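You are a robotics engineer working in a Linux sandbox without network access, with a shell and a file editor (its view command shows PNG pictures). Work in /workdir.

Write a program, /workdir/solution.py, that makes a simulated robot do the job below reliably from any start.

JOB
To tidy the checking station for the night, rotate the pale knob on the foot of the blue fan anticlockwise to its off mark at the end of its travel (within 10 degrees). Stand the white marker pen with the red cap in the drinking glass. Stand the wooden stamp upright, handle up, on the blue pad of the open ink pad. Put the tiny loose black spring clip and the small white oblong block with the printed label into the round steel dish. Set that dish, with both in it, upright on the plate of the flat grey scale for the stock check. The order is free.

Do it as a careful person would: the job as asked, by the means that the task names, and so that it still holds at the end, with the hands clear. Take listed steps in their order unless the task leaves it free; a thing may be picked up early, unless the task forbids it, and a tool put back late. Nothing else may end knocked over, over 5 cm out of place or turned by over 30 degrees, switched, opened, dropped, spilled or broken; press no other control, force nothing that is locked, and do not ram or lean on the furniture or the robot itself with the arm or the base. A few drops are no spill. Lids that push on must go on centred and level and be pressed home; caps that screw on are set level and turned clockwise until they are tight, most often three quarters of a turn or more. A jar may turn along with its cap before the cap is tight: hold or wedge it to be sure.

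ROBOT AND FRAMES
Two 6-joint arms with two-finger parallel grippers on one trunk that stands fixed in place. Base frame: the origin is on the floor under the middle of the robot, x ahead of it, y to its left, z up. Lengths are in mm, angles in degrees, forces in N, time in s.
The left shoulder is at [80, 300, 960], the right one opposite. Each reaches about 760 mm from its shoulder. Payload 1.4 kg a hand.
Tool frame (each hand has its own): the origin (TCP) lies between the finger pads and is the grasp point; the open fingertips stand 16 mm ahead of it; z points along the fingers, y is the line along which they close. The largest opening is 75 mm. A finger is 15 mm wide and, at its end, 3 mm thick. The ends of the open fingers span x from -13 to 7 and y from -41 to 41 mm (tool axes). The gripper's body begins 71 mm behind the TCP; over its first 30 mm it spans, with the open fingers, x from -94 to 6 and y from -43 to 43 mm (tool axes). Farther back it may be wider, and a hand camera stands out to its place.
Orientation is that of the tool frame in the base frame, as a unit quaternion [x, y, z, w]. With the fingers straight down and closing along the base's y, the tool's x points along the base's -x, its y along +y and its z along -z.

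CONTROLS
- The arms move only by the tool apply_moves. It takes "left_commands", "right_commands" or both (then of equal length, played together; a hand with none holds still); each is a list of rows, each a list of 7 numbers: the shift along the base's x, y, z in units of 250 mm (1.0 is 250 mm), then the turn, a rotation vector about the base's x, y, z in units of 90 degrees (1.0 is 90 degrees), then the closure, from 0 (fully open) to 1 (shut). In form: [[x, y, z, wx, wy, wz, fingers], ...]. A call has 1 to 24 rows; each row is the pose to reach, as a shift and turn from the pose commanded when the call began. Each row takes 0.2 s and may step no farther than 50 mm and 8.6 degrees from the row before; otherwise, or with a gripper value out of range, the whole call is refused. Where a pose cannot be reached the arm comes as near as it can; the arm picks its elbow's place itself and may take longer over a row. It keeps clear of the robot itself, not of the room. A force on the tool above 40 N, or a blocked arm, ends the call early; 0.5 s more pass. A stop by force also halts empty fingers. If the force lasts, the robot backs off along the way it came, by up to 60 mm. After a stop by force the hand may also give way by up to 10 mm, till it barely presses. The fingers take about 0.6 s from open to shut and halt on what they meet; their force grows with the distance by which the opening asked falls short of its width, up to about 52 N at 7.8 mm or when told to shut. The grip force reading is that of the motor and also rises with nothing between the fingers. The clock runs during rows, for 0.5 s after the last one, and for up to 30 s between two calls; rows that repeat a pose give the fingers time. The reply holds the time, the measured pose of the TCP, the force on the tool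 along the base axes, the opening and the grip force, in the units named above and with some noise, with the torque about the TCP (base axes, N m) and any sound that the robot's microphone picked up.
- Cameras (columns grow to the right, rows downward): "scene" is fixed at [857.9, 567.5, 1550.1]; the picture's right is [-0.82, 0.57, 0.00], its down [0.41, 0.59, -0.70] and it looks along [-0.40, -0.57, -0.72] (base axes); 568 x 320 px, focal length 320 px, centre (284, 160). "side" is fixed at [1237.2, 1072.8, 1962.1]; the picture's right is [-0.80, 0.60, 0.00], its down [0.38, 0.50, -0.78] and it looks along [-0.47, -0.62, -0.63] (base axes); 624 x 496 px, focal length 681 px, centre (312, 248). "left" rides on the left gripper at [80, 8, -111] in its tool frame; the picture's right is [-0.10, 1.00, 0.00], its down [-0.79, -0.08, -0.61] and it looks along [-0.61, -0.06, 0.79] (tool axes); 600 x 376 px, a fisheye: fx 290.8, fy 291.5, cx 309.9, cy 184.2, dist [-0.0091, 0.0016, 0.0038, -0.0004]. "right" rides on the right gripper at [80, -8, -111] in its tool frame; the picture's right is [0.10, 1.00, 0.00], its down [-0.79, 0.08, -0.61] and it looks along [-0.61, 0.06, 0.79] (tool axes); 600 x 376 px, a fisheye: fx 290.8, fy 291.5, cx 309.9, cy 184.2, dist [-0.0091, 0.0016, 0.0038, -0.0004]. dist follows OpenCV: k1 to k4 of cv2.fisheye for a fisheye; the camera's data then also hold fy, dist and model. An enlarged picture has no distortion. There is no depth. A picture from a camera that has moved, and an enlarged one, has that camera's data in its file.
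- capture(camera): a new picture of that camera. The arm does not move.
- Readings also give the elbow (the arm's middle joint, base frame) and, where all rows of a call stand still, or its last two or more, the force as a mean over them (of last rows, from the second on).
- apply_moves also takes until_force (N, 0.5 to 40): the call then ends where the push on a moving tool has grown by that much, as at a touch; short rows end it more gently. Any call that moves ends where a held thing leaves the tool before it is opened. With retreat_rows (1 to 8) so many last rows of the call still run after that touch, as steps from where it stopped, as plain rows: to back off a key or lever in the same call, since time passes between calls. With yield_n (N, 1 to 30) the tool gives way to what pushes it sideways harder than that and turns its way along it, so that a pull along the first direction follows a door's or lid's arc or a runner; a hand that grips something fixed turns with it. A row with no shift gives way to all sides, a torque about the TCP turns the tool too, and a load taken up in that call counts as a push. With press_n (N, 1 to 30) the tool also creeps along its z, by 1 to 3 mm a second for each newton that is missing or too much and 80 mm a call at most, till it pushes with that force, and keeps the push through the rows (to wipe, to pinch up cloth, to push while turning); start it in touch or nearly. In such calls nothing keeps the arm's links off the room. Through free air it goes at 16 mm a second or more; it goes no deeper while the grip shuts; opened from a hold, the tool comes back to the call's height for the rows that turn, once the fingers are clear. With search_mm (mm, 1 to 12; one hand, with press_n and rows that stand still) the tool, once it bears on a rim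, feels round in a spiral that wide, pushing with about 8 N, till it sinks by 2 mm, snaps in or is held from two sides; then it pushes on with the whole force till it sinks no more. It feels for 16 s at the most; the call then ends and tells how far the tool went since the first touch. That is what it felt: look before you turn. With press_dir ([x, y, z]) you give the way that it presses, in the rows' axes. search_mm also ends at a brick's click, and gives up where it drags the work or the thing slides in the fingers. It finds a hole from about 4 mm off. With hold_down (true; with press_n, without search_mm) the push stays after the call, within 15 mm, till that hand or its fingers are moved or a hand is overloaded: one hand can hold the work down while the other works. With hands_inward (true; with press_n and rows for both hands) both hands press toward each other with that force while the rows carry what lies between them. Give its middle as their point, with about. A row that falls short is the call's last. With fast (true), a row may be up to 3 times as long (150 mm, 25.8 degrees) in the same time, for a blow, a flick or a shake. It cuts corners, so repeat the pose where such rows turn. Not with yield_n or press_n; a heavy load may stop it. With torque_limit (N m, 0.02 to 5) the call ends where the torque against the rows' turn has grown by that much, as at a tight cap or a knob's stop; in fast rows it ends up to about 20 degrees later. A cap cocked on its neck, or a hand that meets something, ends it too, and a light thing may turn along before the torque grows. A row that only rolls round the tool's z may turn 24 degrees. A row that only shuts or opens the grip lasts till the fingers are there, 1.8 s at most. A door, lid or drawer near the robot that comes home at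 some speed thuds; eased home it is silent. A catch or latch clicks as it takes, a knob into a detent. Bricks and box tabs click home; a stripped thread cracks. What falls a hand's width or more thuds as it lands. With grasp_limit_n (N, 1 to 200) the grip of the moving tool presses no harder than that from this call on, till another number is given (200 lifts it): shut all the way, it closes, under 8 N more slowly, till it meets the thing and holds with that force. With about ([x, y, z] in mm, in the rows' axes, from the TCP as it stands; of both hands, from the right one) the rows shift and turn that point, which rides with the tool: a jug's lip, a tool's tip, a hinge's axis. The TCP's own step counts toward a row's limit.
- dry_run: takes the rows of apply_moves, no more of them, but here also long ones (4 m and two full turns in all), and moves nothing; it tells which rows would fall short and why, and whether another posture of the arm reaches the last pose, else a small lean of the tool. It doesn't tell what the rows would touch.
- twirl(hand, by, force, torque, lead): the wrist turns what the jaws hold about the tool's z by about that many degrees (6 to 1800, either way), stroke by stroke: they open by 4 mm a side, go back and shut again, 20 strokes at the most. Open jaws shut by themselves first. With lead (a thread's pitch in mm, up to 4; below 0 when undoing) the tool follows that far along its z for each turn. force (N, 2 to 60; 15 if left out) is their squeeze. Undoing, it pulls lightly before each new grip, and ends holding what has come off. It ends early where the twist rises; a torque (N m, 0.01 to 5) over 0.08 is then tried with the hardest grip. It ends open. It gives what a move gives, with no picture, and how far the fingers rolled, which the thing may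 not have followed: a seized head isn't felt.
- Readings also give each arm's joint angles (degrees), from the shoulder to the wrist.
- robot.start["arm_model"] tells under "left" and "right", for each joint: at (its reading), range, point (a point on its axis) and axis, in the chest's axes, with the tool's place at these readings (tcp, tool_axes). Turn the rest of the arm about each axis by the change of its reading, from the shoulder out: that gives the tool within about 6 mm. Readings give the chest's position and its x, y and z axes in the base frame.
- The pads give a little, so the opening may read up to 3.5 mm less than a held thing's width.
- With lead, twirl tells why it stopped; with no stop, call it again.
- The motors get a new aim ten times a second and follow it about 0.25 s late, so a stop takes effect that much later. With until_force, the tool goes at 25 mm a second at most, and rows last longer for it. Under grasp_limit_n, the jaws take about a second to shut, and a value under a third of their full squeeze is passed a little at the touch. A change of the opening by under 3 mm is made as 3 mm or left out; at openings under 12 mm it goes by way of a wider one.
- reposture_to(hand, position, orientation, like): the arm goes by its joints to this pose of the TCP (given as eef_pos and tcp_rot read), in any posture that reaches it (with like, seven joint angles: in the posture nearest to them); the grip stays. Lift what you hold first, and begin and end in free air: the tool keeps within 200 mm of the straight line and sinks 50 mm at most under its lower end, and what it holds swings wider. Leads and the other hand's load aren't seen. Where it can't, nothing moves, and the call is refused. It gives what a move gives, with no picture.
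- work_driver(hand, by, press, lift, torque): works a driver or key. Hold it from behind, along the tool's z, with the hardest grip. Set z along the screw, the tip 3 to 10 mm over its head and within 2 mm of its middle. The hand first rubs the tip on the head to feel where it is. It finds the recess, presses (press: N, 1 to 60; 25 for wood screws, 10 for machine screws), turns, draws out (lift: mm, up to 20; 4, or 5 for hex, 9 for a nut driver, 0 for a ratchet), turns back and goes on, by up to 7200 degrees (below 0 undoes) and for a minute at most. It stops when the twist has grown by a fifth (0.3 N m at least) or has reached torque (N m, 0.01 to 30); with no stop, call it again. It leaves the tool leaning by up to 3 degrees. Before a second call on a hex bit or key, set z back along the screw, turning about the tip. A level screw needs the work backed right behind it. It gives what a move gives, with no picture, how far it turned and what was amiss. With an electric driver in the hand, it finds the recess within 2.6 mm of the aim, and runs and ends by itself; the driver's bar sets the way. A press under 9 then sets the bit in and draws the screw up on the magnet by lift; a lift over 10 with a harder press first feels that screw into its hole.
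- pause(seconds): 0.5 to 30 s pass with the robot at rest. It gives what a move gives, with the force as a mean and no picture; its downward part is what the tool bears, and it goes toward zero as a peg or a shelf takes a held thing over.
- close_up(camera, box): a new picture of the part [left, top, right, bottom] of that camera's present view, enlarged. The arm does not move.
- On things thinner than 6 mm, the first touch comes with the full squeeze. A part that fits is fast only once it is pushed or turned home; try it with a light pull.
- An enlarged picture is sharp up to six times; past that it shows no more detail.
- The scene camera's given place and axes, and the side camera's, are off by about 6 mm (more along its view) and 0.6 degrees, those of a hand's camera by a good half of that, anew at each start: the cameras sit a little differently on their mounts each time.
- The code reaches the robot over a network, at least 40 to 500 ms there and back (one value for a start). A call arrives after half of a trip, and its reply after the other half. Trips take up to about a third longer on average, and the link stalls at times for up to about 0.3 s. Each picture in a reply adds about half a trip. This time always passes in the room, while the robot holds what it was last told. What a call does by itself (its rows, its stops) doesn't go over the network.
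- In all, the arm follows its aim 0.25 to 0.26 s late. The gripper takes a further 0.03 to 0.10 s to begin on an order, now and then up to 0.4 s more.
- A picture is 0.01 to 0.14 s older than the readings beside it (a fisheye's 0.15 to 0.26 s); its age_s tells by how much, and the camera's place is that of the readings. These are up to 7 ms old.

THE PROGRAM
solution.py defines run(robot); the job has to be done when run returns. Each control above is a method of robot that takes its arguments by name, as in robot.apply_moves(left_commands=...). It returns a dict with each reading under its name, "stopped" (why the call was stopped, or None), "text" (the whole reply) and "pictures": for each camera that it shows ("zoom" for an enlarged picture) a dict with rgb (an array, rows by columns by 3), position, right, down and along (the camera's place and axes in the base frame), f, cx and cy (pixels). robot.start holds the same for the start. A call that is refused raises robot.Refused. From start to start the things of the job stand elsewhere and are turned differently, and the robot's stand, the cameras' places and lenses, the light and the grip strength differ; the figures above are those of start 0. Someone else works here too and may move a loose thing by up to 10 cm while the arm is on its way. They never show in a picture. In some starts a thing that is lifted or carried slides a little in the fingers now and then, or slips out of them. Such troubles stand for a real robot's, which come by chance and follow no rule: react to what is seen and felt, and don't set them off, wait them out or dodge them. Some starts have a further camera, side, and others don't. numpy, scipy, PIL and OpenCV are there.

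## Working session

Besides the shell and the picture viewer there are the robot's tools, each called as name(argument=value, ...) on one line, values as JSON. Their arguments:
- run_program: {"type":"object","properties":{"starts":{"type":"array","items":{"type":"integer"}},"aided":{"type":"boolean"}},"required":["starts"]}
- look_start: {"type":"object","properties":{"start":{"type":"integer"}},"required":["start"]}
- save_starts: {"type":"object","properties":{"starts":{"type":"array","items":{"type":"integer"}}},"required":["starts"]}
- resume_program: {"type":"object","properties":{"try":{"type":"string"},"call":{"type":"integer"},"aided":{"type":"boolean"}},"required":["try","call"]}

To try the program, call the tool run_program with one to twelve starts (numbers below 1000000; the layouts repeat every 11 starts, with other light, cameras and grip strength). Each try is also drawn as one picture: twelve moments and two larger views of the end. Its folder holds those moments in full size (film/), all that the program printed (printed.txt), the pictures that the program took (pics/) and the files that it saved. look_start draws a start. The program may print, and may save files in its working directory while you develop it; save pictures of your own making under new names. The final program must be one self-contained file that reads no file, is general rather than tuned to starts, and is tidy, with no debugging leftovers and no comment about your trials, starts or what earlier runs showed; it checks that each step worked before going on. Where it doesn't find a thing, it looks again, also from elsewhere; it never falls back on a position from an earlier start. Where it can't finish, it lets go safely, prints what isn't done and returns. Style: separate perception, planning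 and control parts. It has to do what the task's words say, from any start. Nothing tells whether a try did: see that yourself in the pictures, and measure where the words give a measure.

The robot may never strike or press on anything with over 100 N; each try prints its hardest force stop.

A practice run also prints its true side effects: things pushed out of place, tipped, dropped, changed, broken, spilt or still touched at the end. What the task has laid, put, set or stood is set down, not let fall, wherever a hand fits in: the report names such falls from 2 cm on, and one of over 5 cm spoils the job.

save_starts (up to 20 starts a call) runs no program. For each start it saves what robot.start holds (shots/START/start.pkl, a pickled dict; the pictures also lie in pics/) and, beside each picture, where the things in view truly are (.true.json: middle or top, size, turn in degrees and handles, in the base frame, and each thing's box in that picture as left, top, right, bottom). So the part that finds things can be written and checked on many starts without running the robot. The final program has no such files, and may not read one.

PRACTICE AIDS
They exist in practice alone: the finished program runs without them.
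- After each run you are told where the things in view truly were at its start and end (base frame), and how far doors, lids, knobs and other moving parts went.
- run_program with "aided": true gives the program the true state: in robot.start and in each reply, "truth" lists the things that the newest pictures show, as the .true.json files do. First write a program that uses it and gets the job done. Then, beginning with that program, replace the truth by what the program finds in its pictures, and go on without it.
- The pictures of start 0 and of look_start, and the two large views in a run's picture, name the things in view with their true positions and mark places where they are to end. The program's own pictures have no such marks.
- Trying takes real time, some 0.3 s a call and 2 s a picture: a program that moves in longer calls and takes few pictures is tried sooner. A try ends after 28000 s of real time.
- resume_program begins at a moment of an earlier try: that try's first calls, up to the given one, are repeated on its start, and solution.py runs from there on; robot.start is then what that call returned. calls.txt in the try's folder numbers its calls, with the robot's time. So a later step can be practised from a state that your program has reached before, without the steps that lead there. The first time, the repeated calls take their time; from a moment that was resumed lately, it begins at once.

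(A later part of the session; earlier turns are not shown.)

```bash
cd /workdir && cat src/c_things.py
```

```text
# ======================================================================================================
# Perception: the things, and how they are found
# ======================================================================================================

class Box:
    """A box with rounded upright edges."""

    def __init__(self, low, high, rounding=1.0, colour=None):
        self.middle, self.half = np.add(high, low) / 2, np.subtract(high, low) / 2
        self.rounding, self.colour = rounding, colour
        core = self.half - (rounding, rounding, 0)
        self.vertices = (self.middle + box_corners(-core, core)[:, None] + circle(rounding, 0, 12)).reshape(-1, 3)

    def distance(self, points):
        over = np.abs(points - self.middle) - self.half + (self.rounding, self.rounding, 0)
        sideways = np.hypot(*np.moveaxis(np.maximum(over[..., :2], 0), -1, 0)) + np.minimum(over[..., :2].max(-1), 0)
        sideways, upward = sideways - self.rounding, over[..., 2]
        return np.hypot(np.maximum(sideways, 0), np.maximum(upward, 0)) + np.minimum(np.maximum(sideways, upward), 0)


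class Lathe:
    """A convex profile of (radius, height) points, spun about the z axis of a pose; filled to the axis unless hollow."""

    def __init__(self, profile, colour=None, pose=np.eye(4), hollow=False):
        profile = np.array(profile, float)
        self.colour, self.to_local = colour, inverse(pose)
        self.vertices = apply(pose, np.vstack([circle(radius, height, 32) for radius, height in profile]))
        section = profile if hollow else np.vstack([profile, profile * (-1, 1)])
        angles = np.arange(16) * np.pi / 8
        self.normals = np.vstack([ConvexHull(section).equations[:, :2], np.c_[np.cos(angles), np.sin(angles)]])
        self.normals = self.normals[hollow | (self.normals[:, 0] > -1e-6)]
        self.limits = np.max(section @ self.normals.T, 0)

    def distance(self, points):
        local = apply(self.to_local, points)
        flat = np.stack([np.hypot(local[..., 0], local[..., 1]), local[..., 2]], -1)
        return np.max(flat @ self.normals.T - self.limits, -1)


@dataclass(eq=False)
class Kind:
    """What a thing looks like, with its origin under its middle when it rests as usual."""

    name: str
    parts: list
    period: float = 2 * np.pi
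    rim: tuple = None
    tumbled: tuple = ()
    proof: float = 0.5

    def __post_init__(self):
        self.vertices = np.vstack([part.vertices for part in self.parts])
        self.vertices = self.vertices[ConvexHull(self.vertices).vertices]
        self.shown = [part for part in self.parts if part.colour]
        points = circle(*self.rim[:2]) if self.rim else np.vstack([part.vertices for part in self.shown])
        self.corners = box_corners(points.min(0), points.max(0))
        self.middle = self.corners.mean(0)
        self.radius = np.linalg.norm(points - self.middle, axis=-1).max()
        self.box = box_corners(self.vertices.min(0), self.vertices.max(0))

    @cached_property
    def skin(self):
        """Points spread over the outside."""
        edges = self.vertices[ConvexHull(self.vertices).simplices[:, :2]]
        points = np.vstack([self.vertices, *np.linspace(edges[:, 0], edges[:, 1], 12)])
        cells = np.round((points - self.middle) / max(self.radius / 6, 4))
        return points[np.unique(cells, axis=0, return_index=True)[1]]

    def rest(self, tumble=np.eye(4)):
        """The thing's pose over the origin, when it has been turned over in some way."""
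        return moved(tumble, -apply(tumble, self.middle[None])[0] * (1, 1, 0) - apply(tumble, self.vertices)[:, 2].min() * Z)


@dataclass(eq=False)
class Thing:
    kind: Kind
    pose: np.ndarray
    quality: float = 1.0
    views: list = field(default_factory=list)

    @property
    def place(self):
        return self.pose[:3, 3]

    @property
    def middle(self):
        return apply(self.pose, self.kind.middle[None])[0]

    @property
    def tilt(self):
        return np.arccos(np.clip(self.pose[2, 2], -1, 1))

    def distance(self, points):
        local = apply(inverse(self.pose), points)
        return np.min([part.distance(local) for part in self.kind.parts], 0)


ALONG_X = turn(Y, np.pi / 2)
PEN_AXIS = shift(9 * Z) @ ALONG_X
FAN_AXIS = shift([32, 0, 265]) @ ALONG_X
KNOB_SEAT = shift(65 * X)
KNOB_TOP, RIDGE = 50.0, np.array([15.5, 4.5, 61.3])
PAN_CENTRE, PAD_CENTRE = np.array([18.0, 0, 18]), np.array([0, 0, 14.0])
DISH_FLOOR, GLASS_FLOOR, STAMP_BALL = 8.0, 12.0, 63.0

BLOCK = Kind("block", [Box((-37, -18, 0), (37, 18, 22), 3, "pale")], np.pi, tumbled=(turn(X, np.pi / 2),))
CLIP = Kind("clip", [Box((-12, -3, 1.5), (6, 1, 12.5), 0.5, "black"), Box((5, -2, 1.5), (19, 1, 12.5), 0.5, "black"),
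                     *(Lathe([(3.7, low), (3.7, low + 2.5)], "black", shift([-15, 2, 0])) for low in (0, 11.5))],
            tumbled=(turn(X, np.pi), turn(X, 1.45), turn(X, -1.45)))
PEN = Kind("pen", [Lathe([(8.4, -67.5), (8.4, -59)], "red", PEN_AXIS), Lathe([(8.4, -59), (8.4, 20)], "pale", PEN_AXIS),
                   Lathe([(9.2, 23), (9.2, 64), (7, 67.5)], "red", PEN_AXIS)])
STAMP = Kind("stamp", [Box((-31, -15, 5), (31, 15, 19), 3, "orange"), Box((-30, -15, 0), (30, 15, 5)),
                       Lathe([(8.5, 19), (7.5, 36)], "orange"),
                       Lathe([(7.5, 36), (13.5, 52), (15.5, 62), (14.5, 69), (10.5, 75), (4, 78)], "orange")],
             np.pi, tumbled=(turn(X, np.pi / 2), turn(Y, 106 * DEG)))
DISH = Kind("dish", [Lathe([(60, 0), (66, DISH_FLOOR)]), Lathe([(64, 8), (66, 8), (75, 42), (72, 42)], hollow=True)],
            0, rim=(74, 42, "glint"), proof=0.55)
GLASS = Kind("glass", [Lathe([(34, 0), (35, GLASS_FLOOR)]), Lathe([(31, 0), (34, 0), (40, 92), (37, 92)], hollow=True)],
             0, rim=(38.8, 92, "dark line"), proof=0.4)
PAD = Kind("ink pad", [Box((-31.5, -50.5, 13.5), (31.5, 50.5, 14), 1, "blue"), Box((-36, -55, 0), (36, 55, 15)),
                       Box((38, -54, 0), (108, 54, 6), 1, "grey")])
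SCALE = Kind("scale", [Box((-110, -85, 13), (110, 85, 18), 15, "pale"), Box((-108, -83, 0), (108, 83, 13), 15),
                       Box((-99, -30, 18), (-75, 30, 18.2), 1, "green"), Box((-97, -66, 18), (-75, -44, 21), 10)])
FAN = Kind("fan", [Lathe([(104, 3), (104, 12), (85, 20), (28, 36)], "blue"), Lathe([(34.5, 10), (34.5, 36)], "blue", KNOB_SEAT),
                   Lathe([(24, 36), (17, 120)], "blue"), Lathe([(16, 36), (14, KNOB_TOP)], "pale", KNOB_SEAT),
                   Lathe([(20, 120), (20, 230)]), Lathe([(55, -142), (55, -40)], None, FAN_AXIS),
                   Box((-220, -70, 0), (-95, 70, 15)),
                   Lathe([(60, -55), (110, -40), (136, -6), (136, 6), (122, 28), (90, 47), (35, 58)], None, FAN_AXIS)])
KNOB = Kind("knob", [Lathe([(15.8, 36), (14, KNOB_TOP)], "grey"),
                     Box((-RIDGE[0], -RIDGE[1], KNOB_TOP), RIDGE, 2, "grey")], np.pi)
COUNTER = Kind("counter", [Box((-29, -35, 2), (29, 35, 44), 6, "green"), Box((-32, -48, 0), (32, 48, 2)),
                           Lathe([(12, 55), (12, 61)], "pale", shift([2, 11, 0])),
                           Lathe([(7.5, 54), (7.5, 59)], "red", shift([2, -21, 0])), Box((-12, -30, 44), (16, 25, 56), 12)],
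               proof=0.4)


FLOORS = {SCALE: PAN_CENTRE[2], PAD: PAD_CENTRE[2], DISH: DISH_FLOOR}


def level_under(points, things):
    """The height of what a thing would rest on, if it were let down at some points."""
    level = np.full(points.shape[:-1], BENCH)
    for thing in things:
        if thing.kind in FLOORS:
            floor = thing.place[2] + FLOORS[thing.kind]
            level = np.where(thing.distance(points * (1, 1, 0) + (floor - 2) * Z) < 0, np.maximum(level, floor), level)
    return level


def ramp(values, low, high):
    return np.clip((values - low) / (high - low), 0, 1)


def likeness(tints, colour):
    """From 0 to 1: how well tints (log brightness, red over green, green over blue) match a colour."""
    light, red, yellow = np.moveaxis(tints, -1, 0)
    warmth, green = red + yellow, yellow - red
    neutral = ramp(warmth, 0.28, 0.13) * ramp(warmth, -0.5, -0.25)
    return {"pale": lambda: neutral * ramp(light, 0.1, 0.35),
            "grey": lambda: neutral,
            "green": lambda: neutral * ramp(green, 0.05, 0.12),
            "black": lambda: ramp(light, -0.45, -0.85) * ramp(np.abs(warmth), 0.7, 0.5),
            "red": lambda: ramp(green, -0.25, -0.5) * ramp(red, 0.3, 0.5),
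            "blue": lambda: ramp(warmth, -0.25, -0.55),
            "orange": lambda: ramp(warmth + green + light / 4, 0.52, 0.72) * ramp(green, -0.1, 0),
            "wood": lambda: ramp(warmth, 0.12, 0.25) * ramp(green, 0.12, 0.06) * ramp(light, -0.9, -0.6)}[colour]()


def outline(kind, pose, eye, spacing):
    """Points on the edges that a thing shows to an eye, their outward normals and the colours inside of them."""
    if kind.rim:
        count = int(2 * np.pi * kind.rim[0] / spacing)
        points = apply(pose, circle(*kind.rim[:2], count))
        return points, unit(np.cross(np.roll(points, -1, 0) - np.roll(points, 1, 0), points - eye)), np.full(count, kind.rim[2])
    ahead = apply(pose, kind.middle[None])[0] - eye
    axes = np.linalg.svd(ahead[None])[2][1:]

    def flat(points):
        return (points - eye) @ axes.T * (ahead @ ahead) / np.maximum((points - eye) @ ahead, 1.0)[:, None]

    parts = [apply(pose, part.vertices) for part in kind.shown]
    hulls = [ConvexHull(flat(vertices)) for vertices in parts]
    edges = []
    for part, vertices, hull in zip(kind.shown, parts, hulls):
        loop = vertices[np.r_[hull.vertices, hull.vertices[0]]]
        marks = np.r_[0, np.cumsum(np.linalg.norm(np.diff(flat(loop), axis=0), axis=-1))]
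        along = np.linspace(0, marks[-1], int(marks[-1] / spacing) + 4, endpoint=False) + 0.01
        index = np.searchsorted(marks, along) - 1
        steps = loop[index + 1] - loop[index]
        points = loop[index] + steps * ((along - marks[index]) / np.diff(marks)[index])[:, None]
        normals = unit(np.cross(steps, points - eye))
        normals *= np.sign(np.sum(normals * (points - vertices.mean(0)), -1, keepdims=True))
        keep = np.ones(len(points), bool)
        for other, cover in zip(kind.shown, hulls):
            if other is not part and (other.colour == part.colour or other.vertices[:, 2].mean() > part.vertices[:, 2].mean() + 1):
                keep &= np.max(flat(points + 1.5 * normals) @ cover.equations[:, :2].T + cover.equations[:, 2], -1) > 0
        edges.append((points[keep], normals[keep], np.full(keep.sum(), part.colour)))
    return [np.concatenate(column) for column in zip(*edges)]


def edge_evidence(view, points, normals, colours, reach):
    """For each edge point and each offset along its normal: how much the picture shows that edge there."""
    pixel = np.linalg.norm(points.mean(0) - view.place) / view.focal[0]
    step = max(reach / 16, 0.6 * pixel, 0.2)
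    width = max(int(round((1.6 + pixel) / step)), 2)
    offsets = step * np.arange(-int(reach / step) - 1 - width, int(reach / step) + 2 + width)
    pixels = view.project(points[:, None] + offsets[:, None] * normals[:, None])
    tints, clear = view.tints(pixels, step / pixel), sample(view.clear, pixels) > 0.99
    windows = np.lib.stride_tricks.sliding_window_view
    light = windows(tints[..., 0], 2 * width + 1, 1)
    if colours[0] == "dark line":
        evidence = ramp(np.minimum(light[..., 0], light[..., -1]) - light[..., width - 1:width + 2].mean(-1), 0.03, 0.25)
    elif colours[0] == "glint":
        change = np.linalg.norm(np.diff(tints * (1, 1.5, 1.5), axis=1), axis=-1)
        evidence = np.tanh(np.maximum(windows(change, 2 * width, 1) @ np.hanning(2 * width + 2)[1:-1] - 0.08, 0) / 0.35)
    else:
        match = np.zeros(clear.shape)
        for colour in set(colours):
            match[colours == colour] = likeness(tints[colours == colour], colour)
        match, tints = windows(match, 2 * width + 1, 1), windows(tints, 2 * width + 1, 1)
        inside, outside = match[..., :width].mean(-1), match[..., -width:].mean(-1)
        contrast = np.linalg.norm(tints[..., :width].mean(-1) - tints[..., -width:].mean(-1), axis=-1)
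        evidence = 0.65 * np.maximum(inside - outside, 0) + 0.35 * inside * np.tanh(contrast / 0.3)
    seen = windows(clear, 2 * width + 1, 1).all(-1)
    return offsets[width:-width], evidence * seen, seen[:, seen.shape[1] // 2], pixel


def sightlines(thing, view, others, reach):
    """A thing's edge points that a view can see, with the evidence along their normals."""
    points, normals, colours = outline(thing.kind, thing.pose, view.place, np.clip(thing.kind.radius / 9, 2, 7))
    offsets, evidence, seen, pixel = edge_evidence(view, points, normals, colours, reach)
    for other in others:
        if passes_near(view.place, thing, other):
            way = points[:, None] + np.linspace(0.03, 0.9, 30)[:, None] * (view.place - points)[:, None]
            seen &= other.distance(way).min(-1) > 0
    return points[seen], normals[seen], offsets, evidence[seen], seen.mean(), pixel


def passes_near(eye, thing, other):
    way = np.linspace(thing.middle, eye, 12)
    return other.kind is not GLASS and other.distance(way).min() < thing.kind.radius + 20


LEVEL = np.eye(6)[[0, 1, 5]]


def fit(thing, views, others=(), reaches=(10, 5, 2.5), freedom=LEVEL):
    """The thing, moved to where its edges lie on those in the views, and rated by how much of them shows.

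    The rows of freedom are the shifts and turns (about its middle) that it may make.
    """
    thing = Thing(thing.kind, thing.pose, 0.0, list(views))
    views = [view for view in views if view.shows(apply(thing.pose, thing.kind.corners))]
    damping = np.diag(freedom ** 2 @ np.repeat([1, thing.kind.radius ** 2], 3)) * 0.01
    for reach in reaches if views else ():
        slopes, misses, weights = [], [], []
        for view in views:
            points, normals, offsets, evidence, _, pixel = sightlines(thing, view, others, reach)
            favoured = evidence * (1 - 0.4 * (offsets / offsets[-1]) ** 2)
            peak = np.abs(offsets - offsets[favoured.argmax(1), None]) < 1.0 + pixel
            misses.append(np.sum(peak * evidence ** 3 * offsets, 1) / (np.sum(peak * evidence ** 3, 1) + 1e-9))
            weights.append(favoured.max(1) ** 2 / (0.5 + pixel ** 2))
            slopes.append(np.c_[normals, np.cross(points - thing.middle, normals)] @ freedom.T)
        slopes, misses, weights, step = np.vstack(slopes), np.concatenate(misses), np.concatenate(weights), np.zeros(len(freedom))
        for tolerance in np.geomspace(reach, max(reach / 6, 0.6), 5):
            weighted = slopes.T * weights / (1 + ((misses - slopes @ step) / tolerance) ** 2) ** 2
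            step = np.linalg.solve(weighted @ slopes + damping, weighted @ misses)
        step = step @ freedom
        thing.pose = shift(thing.middle + step[:3]) @ twist(step[3:]) @ shift(-thing.middle) @ thing.pose
    shown, weight = 0.0, 0.0
    for view in views:
        _, _, offsets, evidence, share, pixel = sightlines(thing, view, others, 2.0)
        if share > 0.25:
            shown += evidence[:, np.abs(offsets) < 1.2 + pixel / 2].max(1).mean() * share / (0.5 + pixel)
            weight += share / (0.5 + pixel)
    thing.quality = shown / max(weight, 0.25)
    return thing


class Plans:
    """Views laid over each other as seen from above, to search a part of the bench in."""

    def __init__(self, views, low, high):
        self.views, self.grid = views, Grid(np.array(low, float), np.array(high, float), 2.0)
        self.layers = {}

    def layer(self, colour, height):
        """How much the views agree on a colour at each place of some height."""
        key = colour, int(round(height / 4))
        if key not in self.layers:
            stations = {}
            for view in self.views:
                pixels, coarseness = view.plan_pixels(self.grid, height)
                weight = cv2.erode(sample(view.clear, pixels), square(3)) * (coarseness < 6) / (1 + coarseness ** 2 / 4)
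                if view.place[2] > height + 25 and weight.any():
                    match = self.likeness(view.tints(pixels, 1.5 / np.median(coarseness[weight > 0])), colour)
                    known = stations.get(view.station, 0 * weight[None])
                    stations[view.station] = np.where(weight > known[0], [weight, weight * np.log(match + 0.15)], known)
            weights, total = np.sum([*stations.values(), np.zeros((2, *self.grid.shape), np.float32)], 0)
            layer = (np.exp(total / (weights + 1e-6)) - 0.15) * weights / (weights + 0.05)
            self.layers[key] = self.small_spots(layer) if colour == "black" else layer
        return self.layers[key]

    def small_spots(self, layer):
        """A layer without its long patches, such as leads, edges and shadows."""
        _, labels, boxes, _ = cv2.connectedComponentsWithStats((layer > 0.22).astype(np.uint8))
        long = np.hypot(boxes[:, 2], boxes[:, 3]) * self.grid.cell > 75
        long[0] = False
        return layer * (1 - cv2.dilate(long[labels].astype(np.uint8), square(5)))

    @staticmethod
    def likeness(tints, colour):
        light = np.ascontiguousarray(tints[..., 0])
        if colour == "dark line":
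            return ramp(cv2.morphologyEx(light, cv2.MORPH_BLACKHAT, square(5)), 0.05, 0.3)
        if colour == "glint":
            return ramp(cv2.morphologyEx(light, cv2.MORPH_GRADIENT, square(2)), 0.08, 0.45)
        return likeness(tints, colour)

    def patterns(self, kind, pose):
        """For each coloured part: its colour, its height and a kernel that answers to its plan."""
        half = int((kind.radius + np.linalg.norm(kind.middle[:2]) + 16) / self.grid.cell)
        places = self.grid.cell * np.mgrid[-half:half + 1, -half:half + 1].transpose(1, 2, 0)
        if kind.rim:
            off = np.abs(np.linalg.norm(places, axis=-1) - kind.rim[0])
            yield kind.rim[2], kind.rim[1], (off < 1.6) / np.sum(off < 1.6) - (np.abs(off - 7) < 3) / np.sum(np.abs(off - 7) < 3)
        for part in kind.shown:
            vertices = apply(pose, part.vertices)
            if np.ptp(vertices[:, 2]) < 60:
                walls = ConvexHull(vertices[:, :2]).equations
                off = np.max(places @ walls[:, :2].T + walls[:, 2], -1)
                inside, around = off < 0, (off > 3) & (off < 12)
                yield part.colour, vertices[:, 2].mean(), inside / inside.sum() - around / around.sum()

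    def guesses(self, kind, rest, level, others, count):
        """The likeliest poses of a thing that rests in some way on a level."""
        period = kind.period if rest[2, 2] > 0.99 else 2 * np.pi
        yaws = np.arange(0, max(period, 0.01), np.clip(7 / kind.radius, 0.1, 0.26))
        poses = turn(Z, yaws) @ rest
        scores = np.array([np.mean([cv2.filter2D(self.layer(colour, level + height), -1, kernel.astype(np.float32))
                                    for colour, height, kernel in self.patterns(kind, pose)], 0) for pose in poses])
        if level == BENCH:
            span = int(2 * (kind.radius + 30) / self.grid.cell)
            scores *= ramp(cv2.blur(self.layer("wood", BENCH), (span, span)), 0.03, 0.15)
        cells = np.argwhere(scores.max(0) > 0.06)
        feet = np.insert(self.grid.places(cells), 2, level + 5, 1)
        wrong = np.abs(level_under(feet, others) - level) > 2
        for other in others:
            wrong |= other.distance(feet) < 4
        scores[(slice(None), *cells[wrong].T)] = 0
        for _ in range(count):
            index, row, column = np.unravel_index(scores.argmax(), scores.shape)
            if scores[index, row, column] > 0.06:
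                yield Thing(kind, moved(poses[index], np.r_[self.grid.places((row, column)), level]), scores[index, row, column])
            alike = np.abs(wrap(yaws - yaws[index], max(period, 0.01))) < 0.6
            scores[alike, max(row - 6, 0):row + 7, max(column - 6, 0):column + 7] = 0

    def find(self, kind, others, level=BENCH, tumbled=False):
        """The best match for a kind of thing where no other thing is; None if there is no good one."""
        found = []
        for rest in [kind.rest(tumble) for tumble in kind.tumbled] if tumbled else [np.eye(4)]:
            for guess in self.guesses(kind, rest, level, others, 12):
                if len(found) < 3 or max(thing.quality for thing in found) < 0.72:
                    found.append(fit(guess, best_views(guess, self.views), others, (8, 5, 3, 2)))
        best = max(found, key=lambda thing: thing.quality, default=None)
        return best if best and best.quality > kind.proof else None


def best_views(thing, views, count=5):
    """The views that show a thing largest, one from each station."""
    corners = apply(thing.pose, thing.kind.corners)
    size = {view: view.shows(corners) ** 2 * view.focal[0] / np.linalg.norm(thing.middle - view.place) for view in views}
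    best = {view.station: view for view in sorted(size, key=size.get) if size[view] > 0}
    return sorted(best.values(), key=size.get, reverse=True)[:count]



class Clutter:
    """Places amid the bench where no view shows its wood and no known thing stands: something low lies there."""

    TOP = BENCH + 45

    def __init__(self, views, things):
        self.grid = Grid(np.array([200.0, -700.0]), np.array([920.0, 760.0]), 4.0)
        wood, seen = np.zeros((2, *self.grid.shape), np.float32)
        for view in views:
            pixels, coarseness = view.plan_pixels(self.grid, BENCH)
            shown = (sample(view.clear, pixels) > 0.99) & (coarseness < 8)
            wood += shown * likeness(view.tints(pixels, 2), "wood")
            seen += shown
        free = (wood > 0.5) & (wood > 0.15 * seen)
        bench = np.zeros(self.grid.shape, np.uint8)
        fill_hull(bench, np.argwhere(cv2.erode(free.astype(np.uint8), square(9)))[:, ::-1], 1)
        cells = np.argwhere(bench & ~free & (seen > 0))
        for thing in things:
            cells = cells[thing.distance(np.insert(self.grid.places(cells), 2, BENCH + 12, 1)) > 30]
        covered = np.zeros(self.grid.shape, np.uint8)
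        covered[tuple(cells.T)] = 1
        covered = cv2.morphologyEx(covered, cv2.MORPH_OPEN, square(7))
        self.away = np.minimum(cv2.distanceTransform(1 - covered, cv2.DIST_L2, 5) * self.grid.cell, 200)

    def distance(self, points):
        columns, rows = np.moveaxis(np.clip(self.grid.pixels(points).round(), 0, np.array(self.grid.shape[::-1]) - 1), -1, 0)
        away, above = self.away[rows.astype(int), columns.astype(int)], points[..., 2] - self.TOP
        return np.where(away > 0, np.hypot(away, np.maximum(above, 0)), above)


class Workplace:
    """Keeps track of the things on the bench."""

    KINDS = (FAN, SCALE, DISH, PAD, COUNTER, GLASS, BLOCK, PEN, STAMP, CLIP)
    LOW, HIGH = np.array([290, -540]), np.array([840, 560])

    def __init__(self):
        self.things = {}
        self.clutter = None

    def others(self, kind):
        return [thing for thing in self.things.values() if thing.kind is not kind]

    def survey(self, views):
        """Looks all over the bench for the things that are not known yet."""
        plans = Plans(views, self.LOW, self.HIGH)
        for kind in self.KINDS:
            if kind not in self.things:
                self.search(kind, plans)
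        self.clutter = Clutter(views, self.things.values())

    def search(self, kind, plans):
        """Looks for a thing on the bench and on other things, standing as usual or fallen over."""
        others = self.others(kind)
        levels = [BENCH] + [thing.place[2] + FLOORS[thing.kind] for thing in others if thing.kind in FLOORS and kind.radius < 80]
        found = []
        for tumbled, level in itertools.product((False, True), levels):
            if all(thing.quality < kind.proof + 0.1 for thing in found):
                found += filter(None, [plans.find(kind, others, level, tumbled)])
        if found:
            self.things[kind] = max(found, key=lambda thing: thing.quality)
        return bool(found)

    def search_near(self, kind, views, reach=170):
        spot = self.things[kind].middle[:2]
        return self.search(kind, Plans(views, np.maximum(spot - reach, self.LOW), np.minimum(spot + reach, self.HIGH)))

    def confirm(self, kind, views, hiding=()):
        """Whether new views show a thing about where it was. If they do, its pose is brought up to date."""
        thing = fit(self.things[kind], views, [*self.others(kind), *hiding], (10, 5, 3, 2))
        if thing.quality > kind.proof:
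            self.things[kind] = thing
        return thing.quality > kind.proof

    def confirm_pen_in_glass(self, views):
        foot, others = self.things[GLASS].place + (GLASS_FLOOR + 4) * Z, self.others(PEN)
        ends, leans, ways = combinations((-1, 1), degrees(0, 32, 16), degrees(0, 330, 30))
        poses = shift(foot - 36 * np.tan(leans)[:, None] * heading(ways)) @ turn(Z, ways) @ turn(Y, leans) @ pen_on_end(ends)
        guesses = sorted((fit(Thing(PEN, pose), views, others, (12,), np.eye(6)[[0, 1, 3, 4]]) for pose in poses),
                         key=lambda thing: -thing.quality)
        pen = max((fit(guess, views, others, (8, 4, 2), np.eye(6)) for guess in guesses[:4]), key=lambda thing: thing.quality)
        if pen.quality > PEN.proof:
            self.things[PEN] = pen
        return pen.quality > PEN.proof

    def read_knob(self, views):
        """The knob, and how far its ridge stands clockwise of the off mark, which lies toward the fan's stem."""
        fan = self.things[FAN]
        knob = max((fit(Thing(KNOB, fan.pose @ KNOB_SEAT @ turn(Z, angle)), views, (), (5, 3, 2, 1.5))
                    for angle in degrees(0, 160, 20)), key=lambda thing: thing.quality)
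        if knob.quality < KNOB.proof:
            raise Trouble("the fan's knob cannot be made out")
        return knob, wrap(yaw_of(fan.pose) - yaw_of(knob.pose) - 70 * DEG, np.pi) + 70 * DEG

    def is_placed(self, kind, home):
        """Whether a thing, as last seen, is where it belongs."""
        thing, home = self.things[kind], self.things[home]
        lowest = apply(inverse(home.pose) @ thing.pose, kind.vertices)
        lowest, middle = lowest[lowest[:, 2].argmin()], apply(inverse(home.pose), thing.middle[None])[0]
        if kind is PEN:
            return np.hypot(*lowest[:2]) < 40 and abs(thing.pose[2, 0]) > 0.7
        if kind is STAMP:
            return thing.tilt < 10 * DEG and np.all(np.abs(middle[:2]) < (14, 22)) and lowest[2] > 7
        if kind is DISH:
            return np.all(np.abs(middle - PAN_CENTRE)[:2] < 18) and lowest[2] > 9
        return np.hypot(*middle[:2]) < 62 and middle[2] < 42


def pen_on_end(upper_end):
    """The pen's pose when it stands at the origin with its cap up (1) or down (-1)."""
    return shift(67.5 * Z) @ turn(Y, -upper_end * np.pi / 2) @ shift(-9 * Z)


def fit_load(load, tool, views):
    """A held thing, in the tool's frame, where views from that hand show it. It may have slid between the pads."""
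    x, y, z = tool[:3, :3].T
    freedom = np.array([np.r_[x, 0, 0, 0], np.r_[z, 0, 0, 0], np.r_[0, 0, 0, y], np.r_[y / 3, 0, 0, 0],
                        np.r_[0, 0, 0, x / 2], np.r_[0, 0, 0, z / 2]])
    seen = fit(Thing(load.kind, tool @ load.pose), views, (), (14, 8, 4, 2), freedom)
    return Thing(load.kind, inverse(tool) @ seen.pose, seen.quality)
```

```bash
cd /workdir && cat src/d_planning.py
```

```text
# ======================================================================================================
# Planning
# ======================================================================================================

def strain(value, least, enough):
    """A cost that is 0 from enough on, 1 at the least that will do, and endless below that."""
    return np.where(value < least, np.inf, np.clip((enough - value) / (enough - least), 0, 1) ** 2)


def bearing(hand, points):
    """The direction in which points lie from an arm's base."""
    return np.arctan2(*np.moveaxis(points - hand.chain.points[0], -1, 0)[1::-1])


class Obstacles:
    """Tells how near an arm comes to the things on the bench."""

    FAR = 70.0

    def __init__(self, things, clutter):
        self.things, self.clutter = list(things), clutter

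    def without(self, kind):
        return Obstacles([thing for thing in self.things if thing.kind is not kind], self.clutter)

    def distance(self, points):
        nearest = np.minimum(self.clutter.distance(points), self.FAR)
        for thing in self.things:
            box = apply(thing.pose, thing.kind.box)
            close = np.all((points > box.min(0) - self.FAR) & (points < box.max(0) + self.FAR), -1)
            nearest[close] = np.minimum(nearest[close], thing.distance(points[close]))
        return nearest

    def gaps(self, hand, joints, opening, load=None, floor=None):
        """The gap left by an arm's body, and that left by its fingers and their load, which may come down on a floor."""
        centres, radii = hand.body.bulk(joints)
        body = np.min(np.minimum(self.distance(centres), centres[..., 2] - BENCH) - radii, -1)
        points = np.vstack([finger_points(opening), apply(load.pose, load.kind.skin) if load else np.empty((0, 3))])
        points = apply(hand.chain.forward(joints), points)
        if floor is not None:
            points[..., 2] = np.maximum(points[..., 2], floor + 12)
        return body, np.minimum(self.distance(points), points[..., 2] - BENCH).min(-1)

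    def cost(self, hand, poses, opening, load=None, floor=None):
        """How awkward each straight way is; poses holds a row of tool poses for each way."""
        joints, room = hand.solve(poses)
        cost = 2 * strain(room.min(-1), 0.5 * DEG, 12 * DEG)
        fine = np.isfinite(cost)
        if fine.any():
            body, fingers = self.gaps(hand, joints[fine], opening, load, floor)
            cost[fine] += 4 * strain(body.min(-1), 4, 25) + 4 * strain(fingers.min(-1), 1.5, 10)
        return cost


def ways_in(poses, approaches):
    """For each tool pose, a few poses on the straight way to it from an offset."""
    return moved(poses[:, None], np.array([0, 0.25, 0.55, 1])[:, None] * approaches[:, None])


def lowest_finger(poses, opening):
    return apply(poses, finger_points(opening, -20))[..., 2].min(-1)


# ---- Looking ------------------------------------------------------------------------------------------

def plan_look(hand, target, size, obstacles, taken=()):
    """A tool pose from which the hand's camera sees a point from near and above, and not as from the places taken."""
    yaws, pitches, rolls, aims, ranges = combinations(bearing(hand, target) + degrees(-60, 60, 20), degrees(-20, 70, 10),
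                                                      degrees(-90, 90, 30), degrees(20, 28, 8), (60 + 1.5 * size) * np.array([1, 1.25, 1.6]) + 90)
    poses = tool_axes(yaws, pitches, rolls)
    rays = np.einsum("nab,nb->na", poses[:, :3, :3], np.c_[-np.sin(aims), 0 * aims, np.cos(aims)])
    eyes = target - ranges[:, None] * rays
    poses[:, :3, 3] = eyes - poses[:, :3, :3] @ hand.lens[:3, 3]
    joints, room = hand.solve(poses)
    cost = (3 * strain(room, 3 * DEG, 18 * DEG) + 4 * strain(-rays[:, 2], 0.3, 0.95) + ranges / 250 + 0.2 * np.abs(rolls)
            + 0.1 * np.abs(joints - hand.joints).sum(-1))
    for place in taken:
        cost += 2 * ramp(rays @ unit(target - place), 0.82, 1)
    best = np.argsort(cost)[:300]
    best = best[np.isfinite(cost[best])]
    sight = np.linspace(target + (size + 5) * -rays[best], eyes[best], 14, axis=1)
    cost = (cost[best] + 3 * strain(np.minimum(*obstacles.gaps(hand, joints[best], FULL_OPENING)), 18, 40)
            + 3 * ramp(obstacles.without(GLASS).distance(sight).min(-1), 12, 0))
    return (poses[best[cost.argmin()]], cost.min()) if np.isfinite(cost).any() else (None, np.inf)


# ---- Picking up and setting down ----------------------------------------------------------------------

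@dataclass
class Handling:
    """How a kind of thing is held: pinches are rows of a point, a closing axis and a width, in its own frame."""

    pinches: list
    margin: float
    force: float
    tilts: np.ndarray
    weight: float
    keep_level: bool = False


def rim_pinch(angle):
    outward = heading(angle)
    return np.r_[70.5 * outward + 31 * Z, unit(outward - 0.25 * Z), 3]


HANDLING = {
    BLOCK: Handling([np.r_[0, 0, 11, Y, 36], np.r_[0, 0, 11, Z, 22]], 11, 35, degrees(-24, 24, 4), 0.5),
    CLIP: Handling([np.r_[-1, -1, 7, Y, 4], np.r_[-3, -1, 7, Z, 12]], 11, 30, degrees(-24, 24, 4), 0),
    PEN: Handling([np.r_[end, 0, 9, 0, np.cos(a), np.sin(a), 17.5] for end in (-40, 40) for a in degrees(0, 170, 10)],
                  11, 35, np.zeros(1), 0.2),
    STAMP: Handling([np.r_[STAMP_BALL * Z - 2 * Z, heading(a), 31] for a in degrees(0, 170, 10)], 12, 35,
                    degrees(-16, 16, 8), 0.4, True),
    DISH: Handling([rim_pinch(a) for a in degrees(0, 350, 10)], 12, 200, degrees(-5, 5, 5), 1.5, True)}
PAD_SPOT = np.array([-3.0, 0, 4])
RELEASE_PLAY = 16.0


@dataclass
class Grasp:
    """A way to take a thing. The load is the thing as it then sits in the tool's frame."""

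    pose: np.ndarray
    approach: np.ndarray
    width: float
    opening: float
    floor: float
    load: Thing
    cost: float


@dataclass
class Release:
    pose: np.ndarray
    approach: np.ndarray
    cost: float


def pinch_poses(thing, pinch, tilts, floor, opening):
    """Tool poses for a pinch, how the thing would sit in the shut fingers for each, and how poor that hold is."""
    point, axis, width = apply(thing.pose, pinch[None, :3])[0], thing.pose[:3, :3] @ pinch[3:6], pinch[6]
    down = unit(axis[2] * axis - Z)
    frame = np.eye(4)
    frame[:3, :3] = np.transpose([np.cross(axis, down), axis, down])
    flips, leans, tilts = combinations((0, np.pi), degrees(-60, 60, 5), tilts)
    square_on = frame @ turn(Z, flips) @ turn(Y, leans)
    poses = square_on @ turn(X, tilts)
    poses[:, :3, 3] = point - poses[:, :3, :3] @ PAD_SPOT
    raised = np.maximum(floor + 1.5 - lowest_finger(poses, opening), 0)
    poses[:, 2, 3] += raised
    spots = apply(inverse(poses), point[None])[:, 0]
    bite = 16 - spots[:, 2] - width / 2 * np.abs(np.tan(tilts)) * (thing.kind is BLOCK)
    loads = inverse(poses) @ thing.pose
    if thing.kind is not STAMP:
        loads = shift(spots) @ turn(X, tilts) @ shift(-spots) @ loads
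    loads = moved(loads, -spots * Y)
    edge = np.minimum(FINGER_EDGE - spots[:, 0], spots[:, 0] + 23 - spots[:, 2])
    cost = 2 * strain(bite, 1, 9) + 2 * strain(edge, 1.5, 7) + (tilts / (20 * DEG)) ** 2 + 0.3 * leans ** 2
    return poses, loads, cost + strain(-poses[:, 2, 2], 0.3, 0.8)


def plan_grasps(hand, thing, obstacles):
    """The ways for a hand to take a thing, the best first."""
    handling, grasps = HANDLING[thing.kind], []
    floor = apply(thing.pose, thing.kind.vertices)[:, 2].min()
    for pinch in handling.pinches:
        if abs(thing.pose[2, :3] @ pinch[3:6]) < 0.55:
            opening = pinch[6] + 2 * handling.margin
            poses, loads, own = pinch_poses(thing, pinch, handling.tilts, floor, opening)
            fine = np.isfinite(own) & (hand.solve(poses)[1] > 0)
            for slant, extra in ((0.6, 0), (1.2, 0.1), (0, 0.2)) if fine.any() else ():
                approaches = 60 * unit((1 - slant) * Z - slant * poses[fine, :3, 2])
                costs = own[fine] + extra + obstacles.cost(hand, ways_in(poses[fine], approaches), opening, None, floor)
                grasps += [Grasp(pose, approach, pinch[6], opening, floor, Thing(thing.kind, load), cost)
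                           for pose, approach, load, cost in zip(poses[fine], approaches, loads[fine], costs) if cost < np.inf]
    return sorted(grasps, key=lambda grasp: grasp.cost)


def goals(grasp, home):
    """Poses in which a held thing would be rightly placed, a cost for each, and how high to come in from."""
    load, foot = grasp.load, home.place
    if load.kind is PEN:
        leans, ways, spins = combinations(degrees(0, 16, 8), degrees(0, 315, 45), degrees(0, 345, 15))
        gripped_end = np.sign(inverse(load.pose)[0, 3])
        feet = foot + (GLASS_FLOOR + 9 * np.sin(leans))[:, None] * Z - 55 * np.tan(leans)[:, None] * heading(ways)
        poses = shift(feet) @ turn(Z, ways) @ turn(Y, leans) @ turn(Z, spins - ways) @ pen_on_end(gripped_end)
        wanted = (leans > 0) | (ways == 0)
        return poses[wanted], (2 * leans + 0.3 * (gripped_end < 0))[wanted], 100.0
    if load.kind is STAMP:
        halves, skews = combinations((-np.pi / 2, np.pi / 2), degrees(-30, 30, 5))
        return home.pose @ shift(PAD_CENTRE) @ turn(Z, halves + skews), (skews / (20 * DEG)) ** 2, 25.0
    if load.kind is DISH:
        poses = home.pose @ shift(PAN_CENTRE) @ turn(Z, degrees(0, 355, 5))
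        return poses, np.zeros(len(poses)), 16.0
    small = load.kind is CLIP
    offsets = np.vstack([np.zeros(3), circle(30 if small else 20, 0, 8)])
    rest = max((load.kind.rest(tumble) for tumble in (np.eye(4), *load.kind.tumbled)),
               key=lambda pose: pose[2, :3] @ (grasp.pose @ load.pose)[2, :3])
    tips = degrees(-36, 36, 12) if small else degrees(-10, 10, 10)
    yaws, spots, nods, rolls = combinations(degrees(0, 340, 20), np.arange(len(offsets)), tips, degrees(-12, 12, 12))
    poses = turn(Z, yaws) @ turn(Y, nods) @ turn(X, rolls) @ rest
    sunk = apply(poses, load.kind.vertices)[..., 2].min(-1, keepdims=True)
    costs = (1 if small else 4) * np.hypot(nods, rolls) + 0.3 * (spots == 0)
    return moved(poses, foot + (DISH_FLOOR - sunk) * Z + offsets[spots]), costs, 50.0


def plan_release(hand, grasp, home, obstacles):
    """The best way to set down what a grasp holds; None if there is none."""
    load = grasp.load
    targets, own, height = goals(grasp, home)
    poses = targets @ inverse(load.pose)
    floor = apply(targets[0], load.kind.vertices)[:, 2].min()
    opening = grasp.width + RELEASE_PLAY
    own = own + strain(lowest_finger(poses, opening) - floor, -4, 1)
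    if HANDLING[load.kind].keep_level:
        own += 0.2 * np.abs(hand.solve(poses)[0] - hand.solve(grasp.pose)[0])[:, 5] ** 2
    approaches = np.tile(height * Z, (len(poses), 1))
    obstacles = obstacles.without(load.kind)
    best = np.argsort(own + 2 * strain(hand.solve(poses)[1], 0.5 * DEG, 12 * DEG))[:500]
    best = best[np.argsort(own[best] + obstacles.cost(hand, poses[best, None], opening, load, floor))[:40]]
    costs = own[best] + obstacles.cost(hand, ways_in(poses[best], approaches[best]), opening, load, floor)
    index = best[costs.argmin()]
    return Release(poses[index], approaches[index], costs.min()) if costs.min() < np.inf else None


def plan_transfer(hand, thing, home, obstacles):
    """The grasp and the release that together cost least, and that cost."""
    best, tried = (None, None, np.inf), []
    for grasp in plan_grasps(hand, thing, obstacles):
        if grasp.cost >= best[2] or len(tried) > 40:
            break
        if not any(np.linalg.norm((grasp.pose - other)[:3] * (1, 1, 1, 0.01)) < 0.3 for other in tried):
            tried.append(grasp.pose)
            release = plan_release(hand, grasp, home, obstacles)
            if release and grasp.cost + release.cost < best[2]:
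                best = grasp, release, grasp.cost + release.cost
    return best


# ---- The knob -----------------------------------------------------------------------------------------

@dataclass
class Stroke:
    """Shut fingertips push the knob's ridge round by its near end. Angles are the way that this end points."""

    axis: np.ndarray
    start: float
    end: float
    axes: np.ndarray

    TIP = np.array([2.0, 0, 13.0])
    SPOT = np.array([11.0, -RIDGE[1] - 3.5, 0])

    def pose(self, angle, gap=0.0):
        """The tool's pose when it touches the ridge at some angle, or stays behind it by a gap."""
        tip = self.axis + turn(Z, angle)[..., :3, :3] @ (self.SPOT - gap * Y) - self.axes[..., :3, :3] @ self.TIP
        tip[..., 2] = self.axis[2] + KNOB_TOP + 4.5 - lowest_finger(self.axes, 0.0)
        return shift(tip) @ self.axes

    def angle(self, pose):
        """The angle that the ridge must have come to, with the tool at a pose."""
        tip = apply(pose, self.TIP[None])[0] - self.axis
        angle = np.arctan2(tip[1], tip[0]) + np.arcsin(min(-self.SPOT[1] / np.hypot(*tip[:2]), 1))
        return self.end + wrap(angle - self.end)

    def standby(self):
        return moved(self.pose(self.start, 6), 14 * Z - 30 * self.axes[..., :3, 2] * (1, 1, 0))


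def plan_stroke(hand, knob, setting, obstacles):
    """The best way for a hand to push the knob anticlockwise by its setting, and its cost."""
    ahead = bearing(hand, knob.place)
    start = ahead - np.pi / 2 - setting / 2
    start += wrap(yaw_of(knob.pose) - start, np.pi)
    yaws, pitches, rolls = combinations(degrees(-35, 35, 5), degrees(30, 72, 3), degrees(-45, 45, 15))
    all_ways = Stroke(knob.place, start, start + setting, tool_axes(ahead + yaws, pitches, rolls))
    poses = np.stack([all_ways.standby(), *(all_ways.pose(start + share * (setting + 15 * DEG)) for share in (0, 0.5, 1))], 1)
    askew = wrap(ahead + yaws - start - setting / 2 - np.pi / 2)
    costs = obstacles.cost(hand, poses, 0.0, None, knob.place[2] + RIDGE[2]) + askew ** 2 + rolls ** 2 + 0.5 * pitches
    return Stroke(knob.place, start, start + setting, all_ways.axes[costs.argmin()]), costs.min()


# ---- Routes -------------------------------------------------------------------------------------------

def rest_pose(hand):
    """Where a hand waits, out of the way of the other hand and of the cameras."""
    outward = np.sign(hand.chain.points[0, 1])
    return shift([230, outward * 430, 1000]) @ tool_axes(outward * 35 * DEG, 20 * DEG)


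def swing(hand, start, end, level):
    """Joint angles from one tool pose to another, and the room along them. A level swing keeps the tool's lean."""
    (first, last), rooms = hand.solve(np.array([start, end]))
    shares = np.linspace(0, 1, 4 + int(np.abs(last - first).max() / (3 * DEG)))
    if not level:
        return first + shares[:, None] * (last - first), rooms[1:]
    base = hand.chain.points[0]
    about_base = shift(base) @ turn(Z, shares * (bearing(hand, end[:3, 3]) - bearing(hand, start[:3, 3]))) @ shift(-base)
    return hand.solve(about_base @ between(start, inverse(about_base[-1]) @ end, shares))


def detours(hand, start, end):
    """Rows of poses to pass through between two poses, from the lowest and shortest on."""
    def over(pose, height, drawn_in):
        return moved(pose, max(height - pose[2, 3], 0) * Z - drawn_in * heading(bearing(hand, pose[:3, 3])))

    yield []
    low = min(start[2, 3], end[2, 3])
    for rise, drawn_in in itertools.product((15, 30, 50, 75, 105, 140, 190), (0, 50, 120)):
        first, second = over(start, low + rise, drawn_in), over(end, low + rise, drawn_in)
        yield from ([first], [second], [first, second])
    for drawn_in in (0, 60, 130):
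        yield [over(start, start[2, 3] + 40, drawn_in), rest_pose(hand), over(end, end[2, 3] + 40, drawn_in)]


def plan_route(hand, end, obstacles, opening, load=None):
    """Legs of joint angles that take the tool to a pose, well clear of everything."""
    start, level = hand.pose, bool(load) and HANDLING[load.kind].keep_level
    ends = hand.solve(np.array([start, end]))[0]
    at_ends = np.minimum(*obstacles.gaps(hand, ends, opening, load))
    for wanted in (14 if load else 25, 7):
        for stops in detours(hand, start, end):
            poses = [start, *stops, end]
            legs, rooms = zip(*(swing(hand, a, b, level) for a, b in zip(poses, poses[1:]) if not np.allclose(a, b) or len(poses) == 2))
            if np.concatenate(rooms).min() > -1 * DEG:
                path = np.vstack(legs)
                travel = np.linalg.norm(hand.chain.forward(path)[:, None, :3, 3] - [start[:3, 3], end[:3, 3]], axis=-1)
                needed = np.minimum(wanted, np.min(at_ends - 2 + 0.08 * travel, -1))
                if np.all(np.minimum(*obstacles.gaps(hand, path, opening, load)) >= needed):
                    return legs
    raise Trouble(f"no free way for the {hand.side} arm")
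```

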